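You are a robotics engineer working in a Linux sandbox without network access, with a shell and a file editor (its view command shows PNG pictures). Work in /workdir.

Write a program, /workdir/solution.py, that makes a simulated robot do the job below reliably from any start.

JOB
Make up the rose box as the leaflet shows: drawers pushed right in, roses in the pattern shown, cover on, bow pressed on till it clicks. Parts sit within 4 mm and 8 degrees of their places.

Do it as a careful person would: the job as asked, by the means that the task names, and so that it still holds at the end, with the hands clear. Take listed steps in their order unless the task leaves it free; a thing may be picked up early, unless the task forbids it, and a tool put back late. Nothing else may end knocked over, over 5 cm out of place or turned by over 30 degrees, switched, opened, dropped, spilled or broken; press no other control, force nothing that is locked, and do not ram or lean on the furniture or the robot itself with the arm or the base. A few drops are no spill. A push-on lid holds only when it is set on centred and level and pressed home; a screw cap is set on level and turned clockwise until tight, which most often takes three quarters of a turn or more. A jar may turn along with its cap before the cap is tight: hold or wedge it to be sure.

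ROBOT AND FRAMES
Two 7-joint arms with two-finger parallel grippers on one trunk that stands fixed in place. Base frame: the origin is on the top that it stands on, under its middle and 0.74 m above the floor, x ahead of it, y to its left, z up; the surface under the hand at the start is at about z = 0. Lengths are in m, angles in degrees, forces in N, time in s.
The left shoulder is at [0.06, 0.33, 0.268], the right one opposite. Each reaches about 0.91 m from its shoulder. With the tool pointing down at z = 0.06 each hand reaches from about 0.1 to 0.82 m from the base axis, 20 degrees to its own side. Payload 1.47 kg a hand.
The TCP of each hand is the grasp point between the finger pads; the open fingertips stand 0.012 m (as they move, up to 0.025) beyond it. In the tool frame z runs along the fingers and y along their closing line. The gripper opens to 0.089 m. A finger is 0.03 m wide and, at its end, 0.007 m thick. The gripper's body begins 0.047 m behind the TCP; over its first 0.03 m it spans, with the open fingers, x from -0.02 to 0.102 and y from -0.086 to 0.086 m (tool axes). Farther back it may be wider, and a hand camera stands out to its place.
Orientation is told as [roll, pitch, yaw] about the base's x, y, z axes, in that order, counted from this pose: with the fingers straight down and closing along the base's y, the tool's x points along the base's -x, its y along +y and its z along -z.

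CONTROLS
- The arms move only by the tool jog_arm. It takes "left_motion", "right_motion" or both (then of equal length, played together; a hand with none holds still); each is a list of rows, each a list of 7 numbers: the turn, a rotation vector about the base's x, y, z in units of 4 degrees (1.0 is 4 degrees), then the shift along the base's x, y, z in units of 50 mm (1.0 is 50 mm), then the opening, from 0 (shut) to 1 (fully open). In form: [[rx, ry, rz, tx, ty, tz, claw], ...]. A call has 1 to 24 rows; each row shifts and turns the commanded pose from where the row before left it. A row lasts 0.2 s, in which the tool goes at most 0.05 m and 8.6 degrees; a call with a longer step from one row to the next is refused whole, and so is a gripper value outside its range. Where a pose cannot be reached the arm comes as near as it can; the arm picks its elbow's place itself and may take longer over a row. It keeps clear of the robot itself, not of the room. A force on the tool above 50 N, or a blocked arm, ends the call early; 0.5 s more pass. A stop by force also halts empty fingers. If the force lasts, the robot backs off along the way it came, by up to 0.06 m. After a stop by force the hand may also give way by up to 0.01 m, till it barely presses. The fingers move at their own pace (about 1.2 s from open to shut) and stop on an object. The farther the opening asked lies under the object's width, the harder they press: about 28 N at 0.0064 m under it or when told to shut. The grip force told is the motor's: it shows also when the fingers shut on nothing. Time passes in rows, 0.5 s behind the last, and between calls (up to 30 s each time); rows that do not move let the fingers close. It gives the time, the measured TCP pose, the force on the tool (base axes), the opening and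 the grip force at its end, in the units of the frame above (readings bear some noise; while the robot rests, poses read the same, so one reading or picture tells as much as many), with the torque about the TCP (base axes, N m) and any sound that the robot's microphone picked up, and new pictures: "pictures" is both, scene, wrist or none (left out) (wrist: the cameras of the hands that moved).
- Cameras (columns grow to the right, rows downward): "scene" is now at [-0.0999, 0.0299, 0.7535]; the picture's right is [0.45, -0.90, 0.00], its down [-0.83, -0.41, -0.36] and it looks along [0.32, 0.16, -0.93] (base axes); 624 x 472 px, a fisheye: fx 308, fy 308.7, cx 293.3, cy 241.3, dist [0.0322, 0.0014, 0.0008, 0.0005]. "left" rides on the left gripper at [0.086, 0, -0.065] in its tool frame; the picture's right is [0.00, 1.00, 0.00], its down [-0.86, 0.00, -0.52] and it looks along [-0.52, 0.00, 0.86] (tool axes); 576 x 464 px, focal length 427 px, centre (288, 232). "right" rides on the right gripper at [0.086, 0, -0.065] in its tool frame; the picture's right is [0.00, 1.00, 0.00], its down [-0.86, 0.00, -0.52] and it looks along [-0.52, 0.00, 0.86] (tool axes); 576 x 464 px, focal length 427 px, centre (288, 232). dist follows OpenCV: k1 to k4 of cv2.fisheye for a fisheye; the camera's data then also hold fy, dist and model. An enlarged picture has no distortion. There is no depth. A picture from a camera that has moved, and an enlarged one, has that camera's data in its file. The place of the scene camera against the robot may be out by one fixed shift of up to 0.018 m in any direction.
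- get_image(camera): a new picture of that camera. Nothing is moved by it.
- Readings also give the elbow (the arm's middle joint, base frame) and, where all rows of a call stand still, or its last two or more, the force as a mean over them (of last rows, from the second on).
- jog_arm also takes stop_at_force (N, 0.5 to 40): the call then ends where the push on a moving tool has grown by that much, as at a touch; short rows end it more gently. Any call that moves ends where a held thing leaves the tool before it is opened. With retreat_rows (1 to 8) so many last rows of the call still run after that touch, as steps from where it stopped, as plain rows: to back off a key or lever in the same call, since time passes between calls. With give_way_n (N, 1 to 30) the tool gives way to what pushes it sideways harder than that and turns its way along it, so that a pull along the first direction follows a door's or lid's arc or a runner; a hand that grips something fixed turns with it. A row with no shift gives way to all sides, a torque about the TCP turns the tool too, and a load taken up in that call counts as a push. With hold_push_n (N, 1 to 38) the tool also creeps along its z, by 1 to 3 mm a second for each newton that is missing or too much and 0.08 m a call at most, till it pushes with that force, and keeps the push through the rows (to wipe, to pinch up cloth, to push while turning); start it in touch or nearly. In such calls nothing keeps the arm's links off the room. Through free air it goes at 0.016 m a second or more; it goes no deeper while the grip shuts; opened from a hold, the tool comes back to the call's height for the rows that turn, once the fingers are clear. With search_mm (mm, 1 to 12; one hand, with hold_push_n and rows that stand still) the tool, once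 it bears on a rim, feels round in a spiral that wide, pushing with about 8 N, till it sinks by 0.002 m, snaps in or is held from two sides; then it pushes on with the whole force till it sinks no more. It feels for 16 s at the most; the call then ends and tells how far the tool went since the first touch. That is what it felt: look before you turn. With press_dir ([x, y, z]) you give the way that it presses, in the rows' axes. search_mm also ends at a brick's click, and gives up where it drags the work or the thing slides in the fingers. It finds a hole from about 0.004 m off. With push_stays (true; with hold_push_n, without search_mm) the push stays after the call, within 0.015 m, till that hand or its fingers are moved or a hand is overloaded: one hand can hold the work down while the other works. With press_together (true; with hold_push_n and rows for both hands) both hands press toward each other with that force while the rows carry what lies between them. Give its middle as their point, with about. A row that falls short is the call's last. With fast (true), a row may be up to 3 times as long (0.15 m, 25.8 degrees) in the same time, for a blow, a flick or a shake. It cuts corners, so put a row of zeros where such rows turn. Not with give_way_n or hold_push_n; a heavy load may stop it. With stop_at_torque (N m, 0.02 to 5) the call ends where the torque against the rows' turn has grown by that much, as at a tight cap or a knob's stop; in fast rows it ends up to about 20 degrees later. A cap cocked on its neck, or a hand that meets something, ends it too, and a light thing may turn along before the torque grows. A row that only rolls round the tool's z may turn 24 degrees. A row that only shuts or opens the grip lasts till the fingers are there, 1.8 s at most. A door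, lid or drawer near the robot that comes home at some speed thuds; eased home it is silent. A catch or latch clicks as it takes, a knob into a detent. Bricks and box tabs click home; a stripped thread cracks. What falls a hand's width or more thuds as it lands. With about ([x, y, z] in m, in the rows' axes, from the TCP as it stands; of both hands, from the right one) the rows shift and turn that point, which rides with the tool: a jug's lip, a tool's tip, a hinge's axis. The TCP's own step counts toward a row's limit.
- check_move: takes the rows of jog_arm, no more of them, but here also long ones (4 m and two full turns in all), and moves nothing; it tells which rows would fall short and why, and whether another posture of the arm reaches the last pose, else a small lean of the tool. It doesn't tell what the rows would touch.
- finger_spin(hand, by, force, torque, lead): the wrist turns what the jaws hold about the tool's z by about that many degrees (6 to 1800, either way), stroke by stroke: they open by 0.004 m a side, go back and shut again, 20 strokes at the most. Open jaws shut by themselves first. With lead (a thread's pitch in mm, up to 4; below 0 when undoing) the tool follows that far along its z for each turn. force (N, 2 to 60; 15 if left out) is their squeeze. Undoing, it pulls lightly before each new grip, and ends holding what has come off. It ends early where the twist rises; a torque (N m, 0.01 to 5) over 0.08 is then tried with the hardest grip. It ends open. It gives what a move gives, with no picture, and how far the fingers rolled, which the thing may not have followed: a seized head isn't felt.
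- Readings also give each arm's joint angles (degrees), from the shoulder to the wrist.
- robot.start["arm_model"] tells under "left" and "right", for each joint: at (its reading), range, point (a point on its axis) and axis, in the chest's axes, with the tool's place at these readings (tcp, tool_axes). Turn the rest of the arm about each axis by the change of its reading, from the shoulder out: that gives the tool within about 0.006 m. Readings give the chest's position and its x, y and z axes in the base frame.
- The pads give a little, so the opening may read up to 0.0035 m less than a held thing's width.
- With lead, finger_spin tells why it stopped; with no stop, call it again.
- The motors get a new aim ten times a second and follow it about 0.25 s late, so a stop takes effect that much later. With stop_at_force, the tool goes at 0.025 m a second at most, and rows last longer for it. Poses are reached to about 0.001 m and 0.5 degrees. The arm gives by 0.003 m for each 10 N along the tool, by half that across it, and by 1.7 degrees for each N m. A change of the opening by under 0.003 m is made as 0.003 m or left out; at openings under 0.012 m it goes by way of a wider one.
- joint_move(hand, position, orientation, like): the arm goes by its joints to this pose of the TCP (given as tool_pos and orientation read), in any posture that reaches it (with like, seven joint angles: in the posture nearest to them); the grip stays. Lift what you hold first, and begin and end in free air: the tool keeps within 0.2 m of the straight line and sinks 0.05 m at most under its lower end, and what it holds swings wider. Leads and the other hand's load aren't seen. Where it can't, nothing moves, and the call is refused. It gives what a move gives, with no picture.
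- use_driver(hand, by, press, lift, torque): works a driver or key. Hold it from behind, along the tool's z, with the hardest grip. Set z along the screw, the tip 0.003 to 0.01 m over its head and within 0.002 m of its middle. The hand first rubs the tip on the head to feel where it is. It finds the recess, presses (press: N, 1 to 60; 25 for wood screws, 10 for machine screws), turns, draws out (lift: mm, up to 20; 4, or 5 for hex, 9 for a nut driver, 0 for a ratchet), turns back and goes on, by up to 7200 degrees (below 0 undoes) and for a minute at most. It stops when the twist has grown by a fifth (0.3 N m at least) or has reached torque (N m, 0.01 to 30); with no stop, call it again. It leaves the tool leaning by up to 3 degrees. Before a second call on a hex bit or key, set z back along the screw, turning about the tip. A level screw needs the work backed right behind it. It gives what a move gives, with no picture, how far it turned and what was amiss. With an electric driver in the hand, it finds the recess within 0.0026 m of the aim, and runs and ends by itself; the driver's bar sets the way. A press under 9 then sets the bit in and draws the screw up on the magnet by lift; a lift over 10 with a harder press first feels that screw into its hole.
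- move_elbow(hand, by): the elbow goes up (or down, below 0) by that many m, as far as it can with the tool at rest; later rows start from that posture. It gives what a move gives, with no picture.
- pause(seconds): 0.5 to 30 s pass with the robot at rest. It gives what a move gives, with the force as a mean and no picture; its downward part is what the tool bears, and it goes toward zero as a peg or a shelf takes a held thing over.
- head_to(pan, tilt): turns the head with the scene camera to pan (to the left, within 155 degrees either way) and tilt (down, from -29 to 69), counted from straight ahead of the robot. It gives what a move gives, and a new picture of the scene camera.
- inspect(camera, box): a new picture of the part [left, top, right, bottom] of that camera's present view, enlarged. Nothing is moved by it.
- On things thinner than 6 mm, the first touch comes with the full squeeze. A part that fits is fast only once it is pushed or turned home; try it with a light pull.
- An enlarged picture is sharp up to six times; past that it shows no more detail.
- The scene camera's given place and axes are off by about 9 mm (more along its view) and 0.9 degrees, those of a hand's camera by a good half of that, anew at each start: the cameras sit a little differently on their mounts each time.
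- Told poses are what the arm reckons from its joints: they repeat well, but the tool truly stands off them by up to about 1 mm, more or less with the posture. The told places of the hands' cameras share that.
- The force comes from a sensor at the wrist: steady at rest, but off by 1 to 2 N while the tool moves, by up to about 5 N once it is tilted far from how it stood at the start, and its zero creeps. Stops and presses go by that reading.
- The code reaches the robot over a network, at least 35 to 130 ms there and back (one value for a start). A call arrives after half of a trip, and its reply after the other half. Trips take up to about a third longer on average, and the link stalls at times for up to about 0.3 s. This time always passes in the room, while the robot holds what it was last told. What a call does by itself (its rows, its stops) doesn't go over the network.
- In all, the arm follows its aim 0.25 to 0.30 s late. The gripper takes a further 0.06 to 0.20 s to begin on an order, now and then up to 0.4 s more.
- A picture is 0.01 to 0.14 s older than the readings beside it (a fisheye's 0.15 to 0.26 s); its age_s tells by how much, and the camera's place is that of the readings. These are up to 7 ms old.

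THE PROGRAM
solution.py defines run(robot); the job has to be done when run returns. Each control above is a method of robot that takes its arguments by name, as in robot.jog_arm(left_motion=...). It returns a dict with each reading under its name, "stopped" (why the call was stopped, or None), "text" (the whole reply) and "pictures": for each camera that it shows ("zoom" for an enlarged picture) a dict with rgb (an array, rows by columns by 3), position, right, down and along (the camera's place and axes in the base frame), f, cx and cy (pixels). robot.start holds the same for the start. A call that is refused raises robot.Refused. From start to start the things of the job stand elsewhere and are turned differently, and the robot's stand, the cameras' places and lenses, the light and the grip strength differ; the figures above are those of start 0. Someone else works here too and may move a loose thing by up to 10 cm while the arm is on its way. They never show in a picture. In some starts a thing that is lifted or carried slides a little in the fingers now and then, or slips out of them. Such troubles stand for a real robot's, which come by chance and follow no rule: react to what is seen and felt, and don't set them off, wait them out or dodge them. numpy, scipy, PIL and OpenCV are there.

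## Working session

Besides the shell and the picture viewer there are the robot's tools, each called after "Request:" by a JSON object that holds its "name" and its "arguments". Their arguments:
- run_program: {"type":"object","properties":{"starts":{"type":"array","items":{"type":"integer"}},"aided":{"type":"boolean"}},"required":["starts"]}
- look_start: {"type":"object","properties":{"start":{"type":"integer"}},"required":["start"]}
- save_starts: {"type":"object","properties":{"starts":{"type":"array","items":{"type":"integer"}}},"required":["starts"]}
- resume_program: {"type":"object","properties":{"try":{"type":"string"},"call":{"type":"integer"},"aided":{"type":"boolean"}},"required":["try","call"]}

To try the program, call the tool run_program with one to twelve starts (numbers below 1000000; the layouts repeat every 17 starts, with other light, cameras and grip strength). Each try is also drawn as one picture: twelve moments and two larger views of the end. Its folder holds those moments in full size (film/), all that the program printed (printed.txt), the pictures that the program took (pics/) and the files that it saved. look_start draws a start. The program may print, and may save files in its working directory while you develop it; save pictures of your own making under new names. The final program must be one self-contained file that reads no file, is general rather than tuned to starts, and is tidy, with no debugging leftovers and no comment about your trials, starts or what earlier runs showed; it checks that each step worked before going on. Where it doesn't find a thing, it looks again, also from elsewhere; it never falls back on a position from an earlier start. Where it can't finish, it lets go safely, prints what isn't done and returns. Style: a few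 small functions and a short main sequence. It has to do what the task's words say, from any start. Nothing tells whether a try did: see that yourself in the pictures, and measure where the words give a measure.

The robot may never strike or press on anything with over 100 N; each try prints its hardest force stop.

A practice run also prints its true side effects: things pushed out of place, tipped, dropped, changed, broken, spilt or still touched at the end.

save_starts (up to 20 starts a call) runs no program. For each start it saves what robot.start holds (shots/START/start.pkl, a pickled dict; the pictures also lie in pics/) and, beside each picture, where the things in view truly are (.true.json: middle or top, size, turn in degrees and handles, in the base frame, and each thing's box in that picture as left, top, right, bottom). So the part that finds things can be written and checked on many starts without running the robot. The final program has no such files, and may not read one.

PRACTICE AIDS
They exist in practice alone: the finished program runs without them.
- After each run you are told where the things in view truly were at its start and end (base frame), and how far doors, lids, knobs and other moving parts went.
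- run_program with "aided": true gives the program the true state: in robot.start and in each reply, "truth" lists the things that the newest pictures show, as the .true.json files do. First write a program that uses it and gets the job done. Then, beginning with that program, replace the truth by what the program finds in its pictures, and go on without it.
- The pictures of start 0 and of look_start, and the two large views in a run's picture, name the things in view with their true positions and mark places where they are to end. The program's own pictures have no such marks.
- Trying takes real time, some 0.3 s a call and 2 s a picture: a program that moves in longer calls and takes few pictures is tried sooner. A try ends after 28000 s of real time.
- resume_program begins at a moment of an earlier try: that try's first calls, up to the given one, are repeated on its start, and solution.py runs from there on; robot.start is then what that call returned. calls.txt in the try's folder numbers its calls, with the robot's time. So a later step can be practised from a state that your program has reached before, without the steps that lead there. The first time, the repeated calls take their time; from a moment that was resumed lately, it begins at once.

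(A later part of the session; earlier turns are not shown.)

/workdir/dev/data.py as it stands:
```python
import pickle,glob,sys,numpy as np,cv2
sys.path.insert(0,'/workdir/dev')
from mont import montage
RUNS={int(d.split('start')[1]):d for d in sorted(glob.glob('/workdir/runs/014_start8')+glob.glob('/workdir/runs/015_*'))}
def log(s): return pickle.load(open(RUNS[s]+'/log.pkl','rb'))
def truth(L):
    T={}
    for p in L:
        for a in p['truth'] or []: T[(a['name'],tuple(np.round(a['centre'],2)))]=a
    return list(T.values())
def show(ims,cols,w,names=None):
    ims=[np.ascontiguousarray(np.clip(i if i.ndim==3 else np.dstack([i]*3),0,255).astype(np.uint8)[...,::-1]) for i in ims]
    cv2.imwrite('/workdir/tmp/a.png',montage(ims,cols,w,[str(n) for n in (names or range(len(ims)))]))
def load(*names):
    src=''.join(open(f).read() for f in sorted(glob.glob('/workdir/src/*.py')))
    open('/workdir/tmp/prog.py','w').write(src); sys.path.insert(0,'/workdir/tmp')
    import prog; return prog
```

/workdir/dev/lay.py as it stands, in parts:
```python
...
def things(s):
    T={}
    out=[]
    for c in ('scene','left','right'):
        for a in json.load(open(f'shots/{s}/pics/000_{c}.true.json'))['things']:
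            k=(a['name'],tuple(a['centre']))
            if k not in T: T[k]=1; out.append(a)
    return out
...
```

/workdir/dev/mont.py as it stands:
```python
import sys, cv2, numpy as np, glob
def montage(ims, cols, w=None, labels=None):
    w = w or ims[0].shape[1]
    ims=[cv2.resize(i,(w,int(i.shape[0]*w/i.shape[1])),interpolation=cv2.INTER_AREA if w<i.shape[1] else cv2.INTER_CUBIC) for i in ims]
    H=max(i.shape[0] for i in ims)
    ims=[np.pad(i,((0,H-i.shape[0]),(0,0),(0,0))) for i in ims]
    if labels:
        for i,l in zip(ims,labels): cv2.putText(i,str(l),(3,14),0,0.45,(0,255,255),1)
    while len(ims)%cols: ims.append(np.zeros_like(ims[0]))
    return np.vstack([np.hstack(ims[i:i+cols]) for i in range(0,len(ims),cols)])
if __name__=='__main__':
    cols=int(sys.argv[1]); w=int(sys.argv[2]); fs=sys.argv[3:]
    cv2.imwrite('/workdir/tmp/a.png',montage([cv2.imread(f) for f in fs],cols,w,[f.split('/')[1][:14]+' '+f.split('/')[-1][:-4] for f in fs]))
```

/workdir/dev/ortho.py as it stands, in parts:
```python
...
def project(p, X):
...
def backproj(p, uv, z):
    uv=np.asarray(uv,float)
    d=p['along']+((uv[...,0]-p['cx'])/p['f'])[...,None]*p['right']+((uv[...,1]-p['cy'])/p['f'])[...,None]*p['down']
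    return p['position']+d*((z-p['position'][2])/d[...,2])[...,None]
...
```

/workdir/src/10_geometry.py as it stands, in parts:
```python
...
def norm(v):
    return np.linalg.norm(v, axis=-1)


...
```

View /workdir/tmp/a.png

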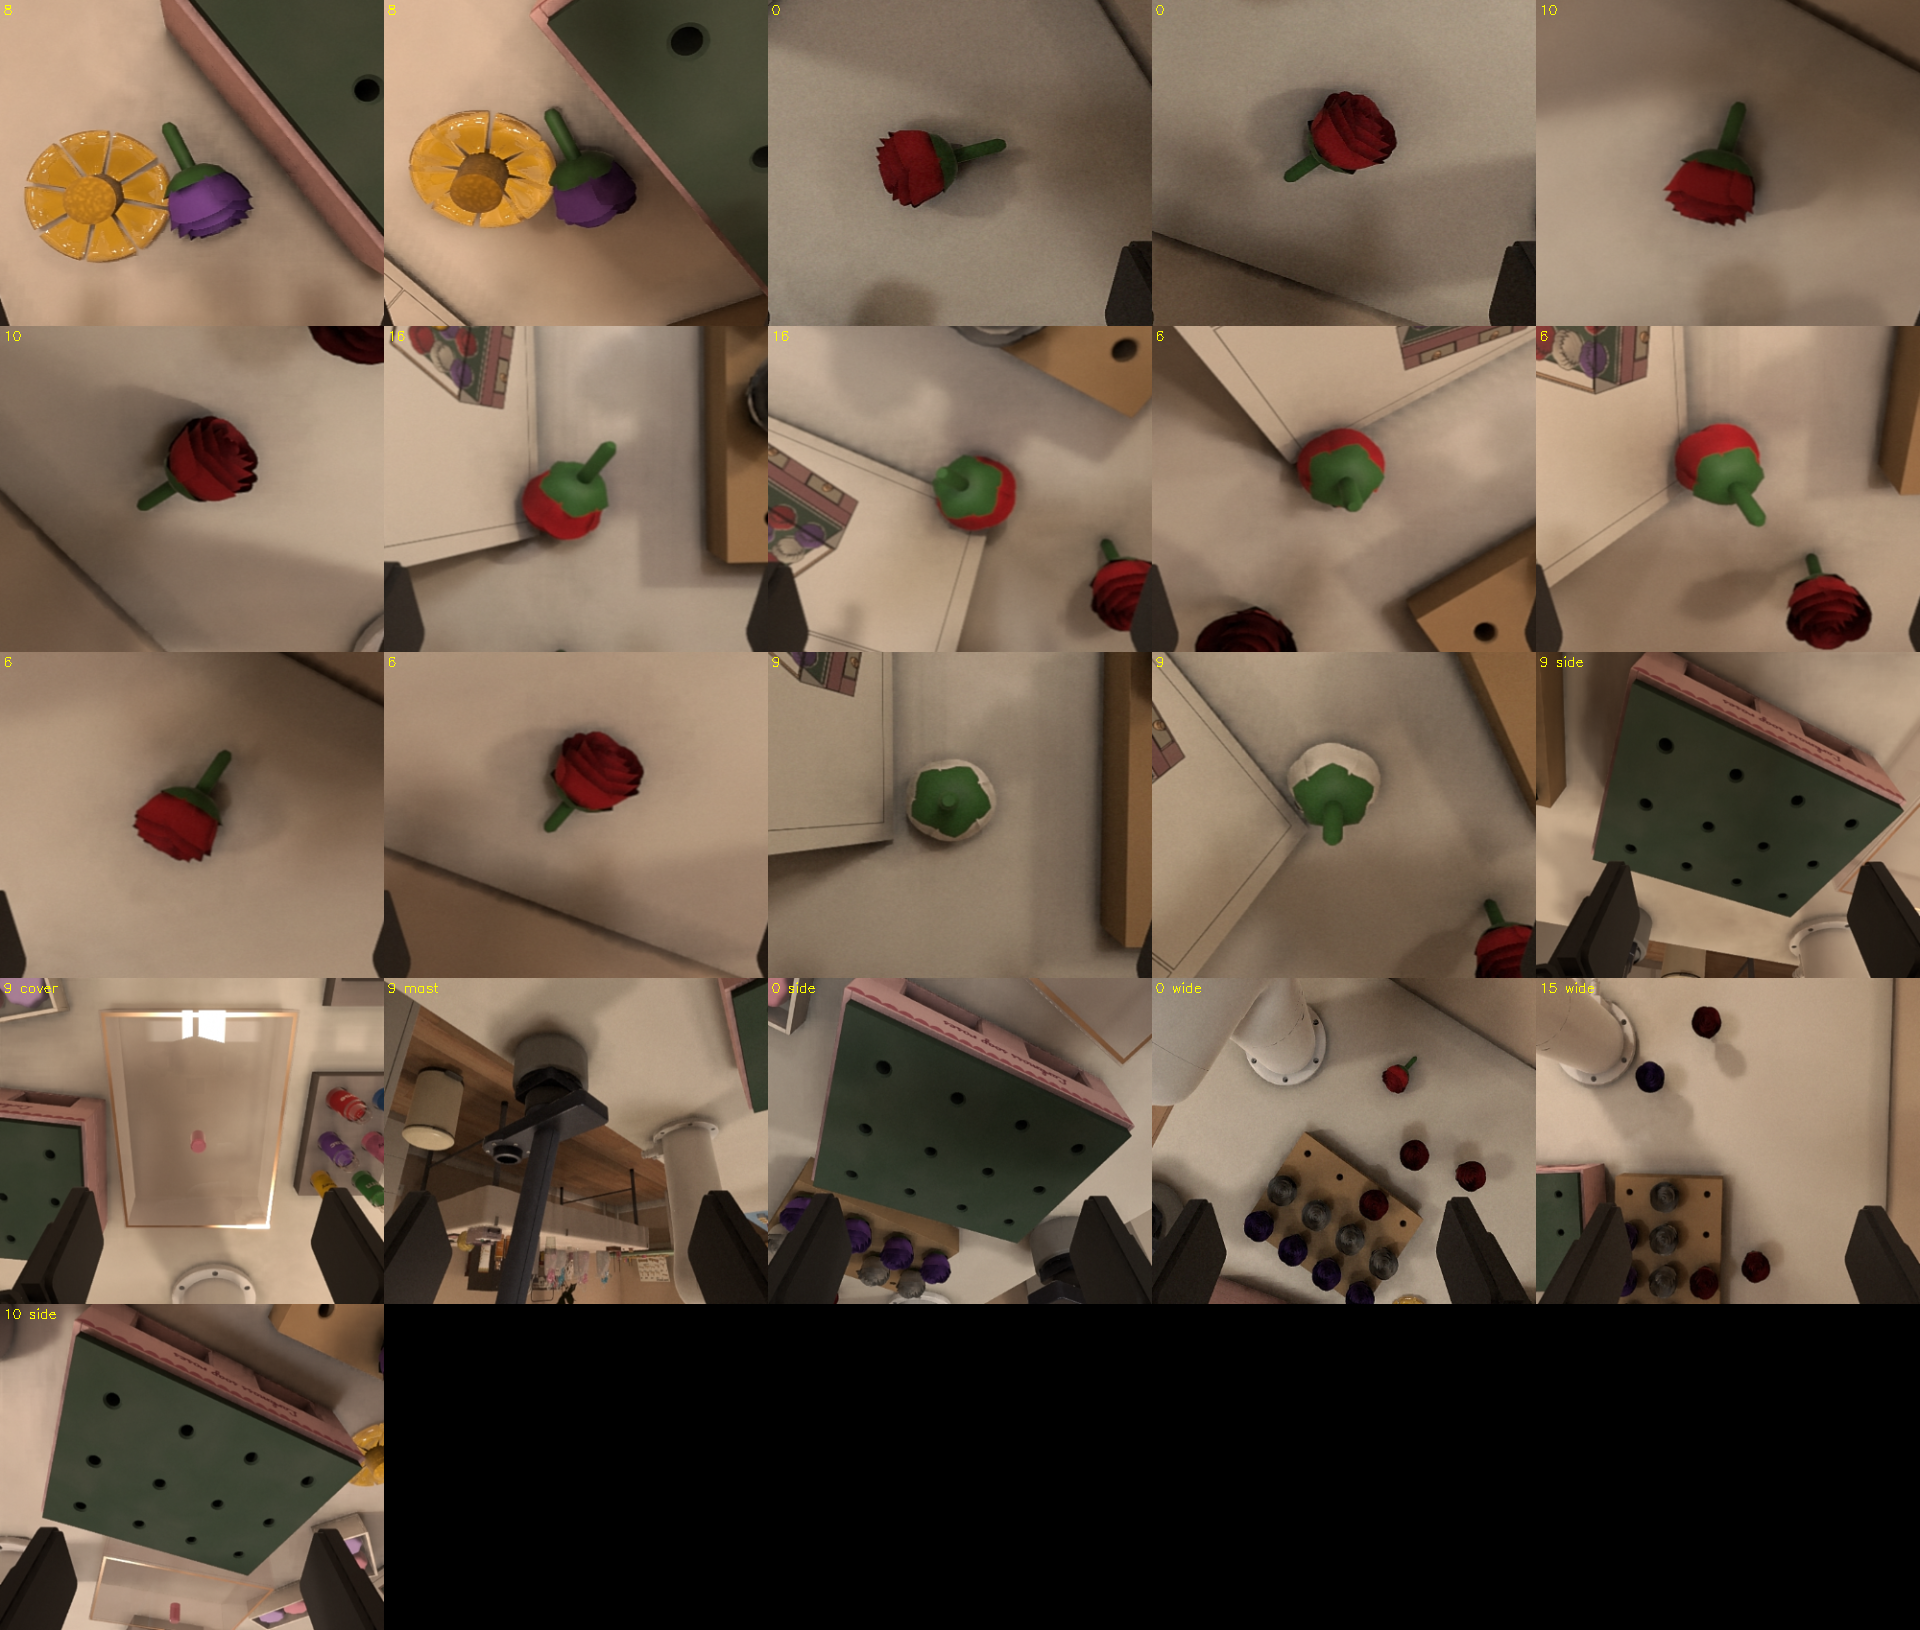

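```bash
cd /workdir && cat > dev/col.py <<'E'
import sys; sys.path.insert(0,'/workdir/dev')
from data import *
P=load()
def white(rgb):
    px=cv2.resize(rgb.astype(np.float32),None,fx=.125,fy=.125,interpolation=cv2.INTER_AREA).reshape(-1,3)
    g=px[:,1]; lo,hi=np.percentile(g,[70,92]); return np.median(px[(g>=lo)&(g<=hi)],0)
if __name__=='__main__':
  for s in sorted(RUNS):
    L=log(s); out=''
    for cam in ('scene','left','right'):
        W=np.array([white(p['rgb']) for p in L if p['cam']==cam and p['tag'] not in('raw','mast')])
        out+=f" | {cam[0]} G {W[:,1].min():.0f}-{W[:,1].max():.0f} a {np.log(W[:,0]/W[:,1]).min():.2f}..{np.log(W[:,0]/W[:,1]).max():.2f} b {np.log(W[:,2]/W[:,1]).min():.2f}..{np.log(W[:,2]/W[:,1]).max():.2f}"
    print(s,out)
  ims=[]
  for s,tag,i in ((0,'tile',1),(10,'tile',1),(8,'tipped',0),(9,'rose',0),(15,'wide',0),(7,'drawer',0)):
    p=[p for p in log(s) if p['tag']==tag][i]; rgb=cv2.GaussianBlur(p['rgb'].astype(np.float32),(0,0),1)/white(p['rgb'])
    l=np.log(rgb+0.04); a=l[...,0]-l[...,1]; b=l[...,2]-l[...,1]
    H=np.histogram2d(-b.ravel(),a.ravel(),bins=300,range=[[-1.5,1.5],[-1,2]])[0]
    C=np.stack([np.histogram2d(-b.ravel(),a.ravel(),bins=300,range=[[-1.5,1.5],[-1,2]],weights=rgb[...,k].ravel())[0] for k in range(3)],-1)/np.maximum(H,1)[...,None]*255
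    C[H<2]=(200,220,255); C=cv2.resize(C,(600,600),interpolation=0)
    for k in range(0,600,100): C[k]=0 if k==300 else 160; C[:,k]=0 if k==200 else 160
    ims.append(C)
  show(ims,3,600)
E
python3 dev/col.py
```

```text
0  | s G 132-134 a 0.16..0.17 b -0.19..-0.17 | l G 131-148 a 0.10..0.14 b -0.15..-0.13 | r G 115-173 a 0.09..0.19 b -0.17..-0.12
1  | s G 128-132 a 0.13..0.14 b -0.16..-0.13 | l G 118-155 a 0.13..0.17 b -0.20..-0.17 | r G 111-143 a 0.17..0.21 b -0.24..-0.19
4  | s G 143-153 a 0.10..0.11 b -0.15..-0.13 | l G 86-126 a 0.09..0.15 b -0.20..-0.12 | r G 115-144 a 0.09..0.14 b -0.13..-0.11
5  | s G 170-181 a 0.12..0.12 b -0.15..-0.14 | l G 115-169 a 0.12..0.16 b -0.19..-0.14 | r G 135-138 a 0.16..0.17 b -0.17..-0.17
6  | s G 155-161 a 0.16..0.16 b -0.19..-0.17 | l G 137-175 a 0.14..0.19 b -0.18..-0.15 | r G 126-162 a 0.16..0.19 b -0.22..-0.18
7  | s G 147-150 a 0.19..0.19 b -0.19..-0.18 | l G 131-188 a 0.12..0.18 b -0.28..-0.15 | r G 125-166 a 0.16..0.19 b -0.19..-0.17
8  | s G 172-174 a 0.14..0.14 b -0.16..-0.15 | l G 120-173 a 0.19..0.21 b -0.21..-0.18 | r G 147-176 a 0.08..0.12 b -0.18..-0.13
9  | s G 138-142 a 0.06..0.07 b -0.16..-0.13 | l G 116-143 a 0.13..0.15 b -0.20..-0.17 | r G 107-162 a 0.14..0.21 b -0.24..-0.18
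10  | s G 136-149 a 0.17..0.18 b -0.17..-0.14 | l G 137-161 a 0.13..0.16 b -0.16..-0.15 | r G 122-166 a 0.13..0.19 b -0.17..-0.13
12  | s G 168-174 a 0.10..0.11 b -0.15..-0.13 | l G 158-191 a 0.06..0.12 b -0.12..-0.09 | r G 189-243 a 0.04..0.14 b -0.16..-0.13
13  | s G 162-163 a 0.14..0.14 b -0.15..-0.14 | l G 138-182 a 0.14..0.18 b -0.16..-0.14 | r G 150-195 a 0.17..0.21 b -0.22..-0.16
15  | s G 180-187 a 0.12..0.13 b -0.16..-0.13 | l G 120-182 a 0.13..0.20 b -0.22..-0.15 | r G 160-161 a 0.18..0.20 b -0.16..-0.15
16  | s G 161-167 a 0.14..0.15 b -0.17..-0.14 | l G 127-178 a 0.12..0.19 b -0.17..-0.12 | r G 120-164 a 0.15..0.22 b -0.20..-0.13
```

View /workdir/tmp/a.png

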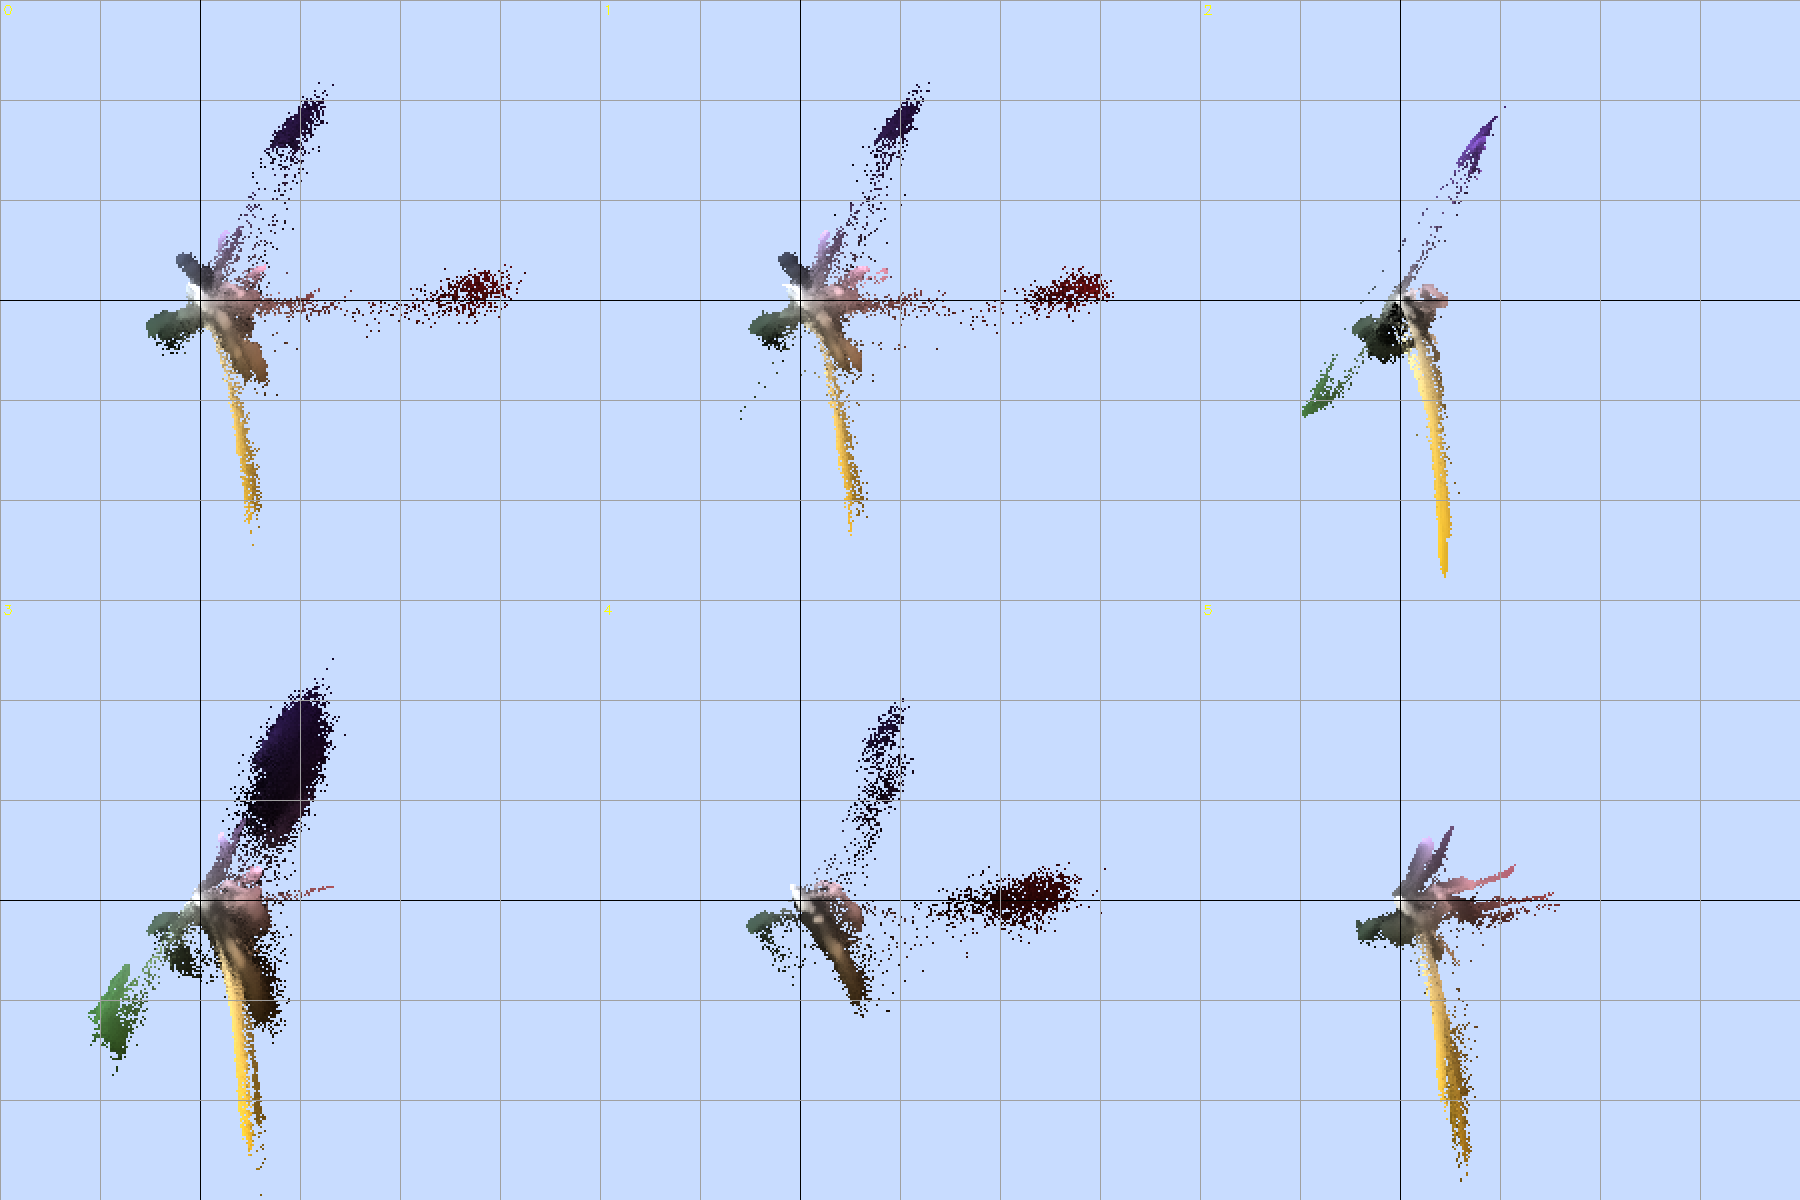

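```bash
cd /workdir && python3 - <<'E'
import sys; sys.path.insert(0,'/workdir/dev')
from data import *
from ortho import *
from lay import things
print([a for a in things(4) if 'carrier' in a['name']], [a for a in things(5) if abs(a['centre'][1]-0.475)<0.002 and a['centre'][0]>0.3])
p=pickle.load(open('runs/012_start2/log.pkl','rb'))[-1]
u=np.arange(0.22,-0.22,-0.001); v=np.arange(0.32,-0.02,-0.001)
X=np.array([0.551,-0.018,0.003])+u[None,:,None]*np.array([0,1,0])+v[:,None,None]*np.array([np.sin(np.radians(30.5)),0,np.cos(np.radians(30.5))])
im=cv2.remap(p['rgb'],project(p,X).astype(np.float32),None,1); im=cv2.resize(im,None,fx=1.5,fy=1.5)
for a in range(30,660,75): im[:,a]=(0,200,255)
for a in range(30,510,75): im[a]=(0,200,255)
ims=[im]
def loc(s,tag,name,z,half,i=0):
    L=log(s); p=[p for p in L if p['tag']==tag][i]; c=backproj(p,[288,232],z)
    t=min([a for a in truth(L) if name in a['name']],key=lambda a:np.linalg.norm(a['centre'][:2]-c[:2]))
    g=np.stack(np.meshgrid(np.arange(-half,half,half/250),np.arange(half,-half,-half/250)),-1); y=np.radians(t['yaw'])
    X=np.dstack([g@np.array([[np.cos(y),np.sin(y)],[-np.sin(y),np.cos(y)]])+t['centre'][:2],np.full(g.shape[:2],z)])
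    im=cv2.remap(p['rgb'],project(p,X).astype(np.float32),None,1); im[::50]=im[:,::50]=(0,200,255); return im
ims+=[loc(9,'drawer','drawer',0.027,0.075),loc(8,'bow','bow',0.01,0.05),loc(9,'cover','cover',0.05,0.125)]
for s in (5,12):
    ims+=[p['rgb'] for p in log(s) if p['tag']=='rose'][:2]
ims=[cv2.resize(i,(500,500)) if k else cv2.copyMakeBorder(i,0,150,0,0,0) for k,i in enumerate(ims)]
show(ims,4,480)
E
```

```text
[{'name': 'rose carrier', 'centre': [0.377, 0.35, 0.017], 'size': [0.16, 0.218, 0.034], 'yaw': -91.0, 'tilt': 0, 'foot_top_z': [0.0, 0.034], 'box': [150, 210, 218, 283]}] [{'name': 'soap rose', 'centre': [0.35, 0.475, 0.038], 'size': [0.04, 0.04, 0.062], 'yaw': -73.0, 'tilt': 5, 'foot_top_z': [0.005, 0.071]}]
```

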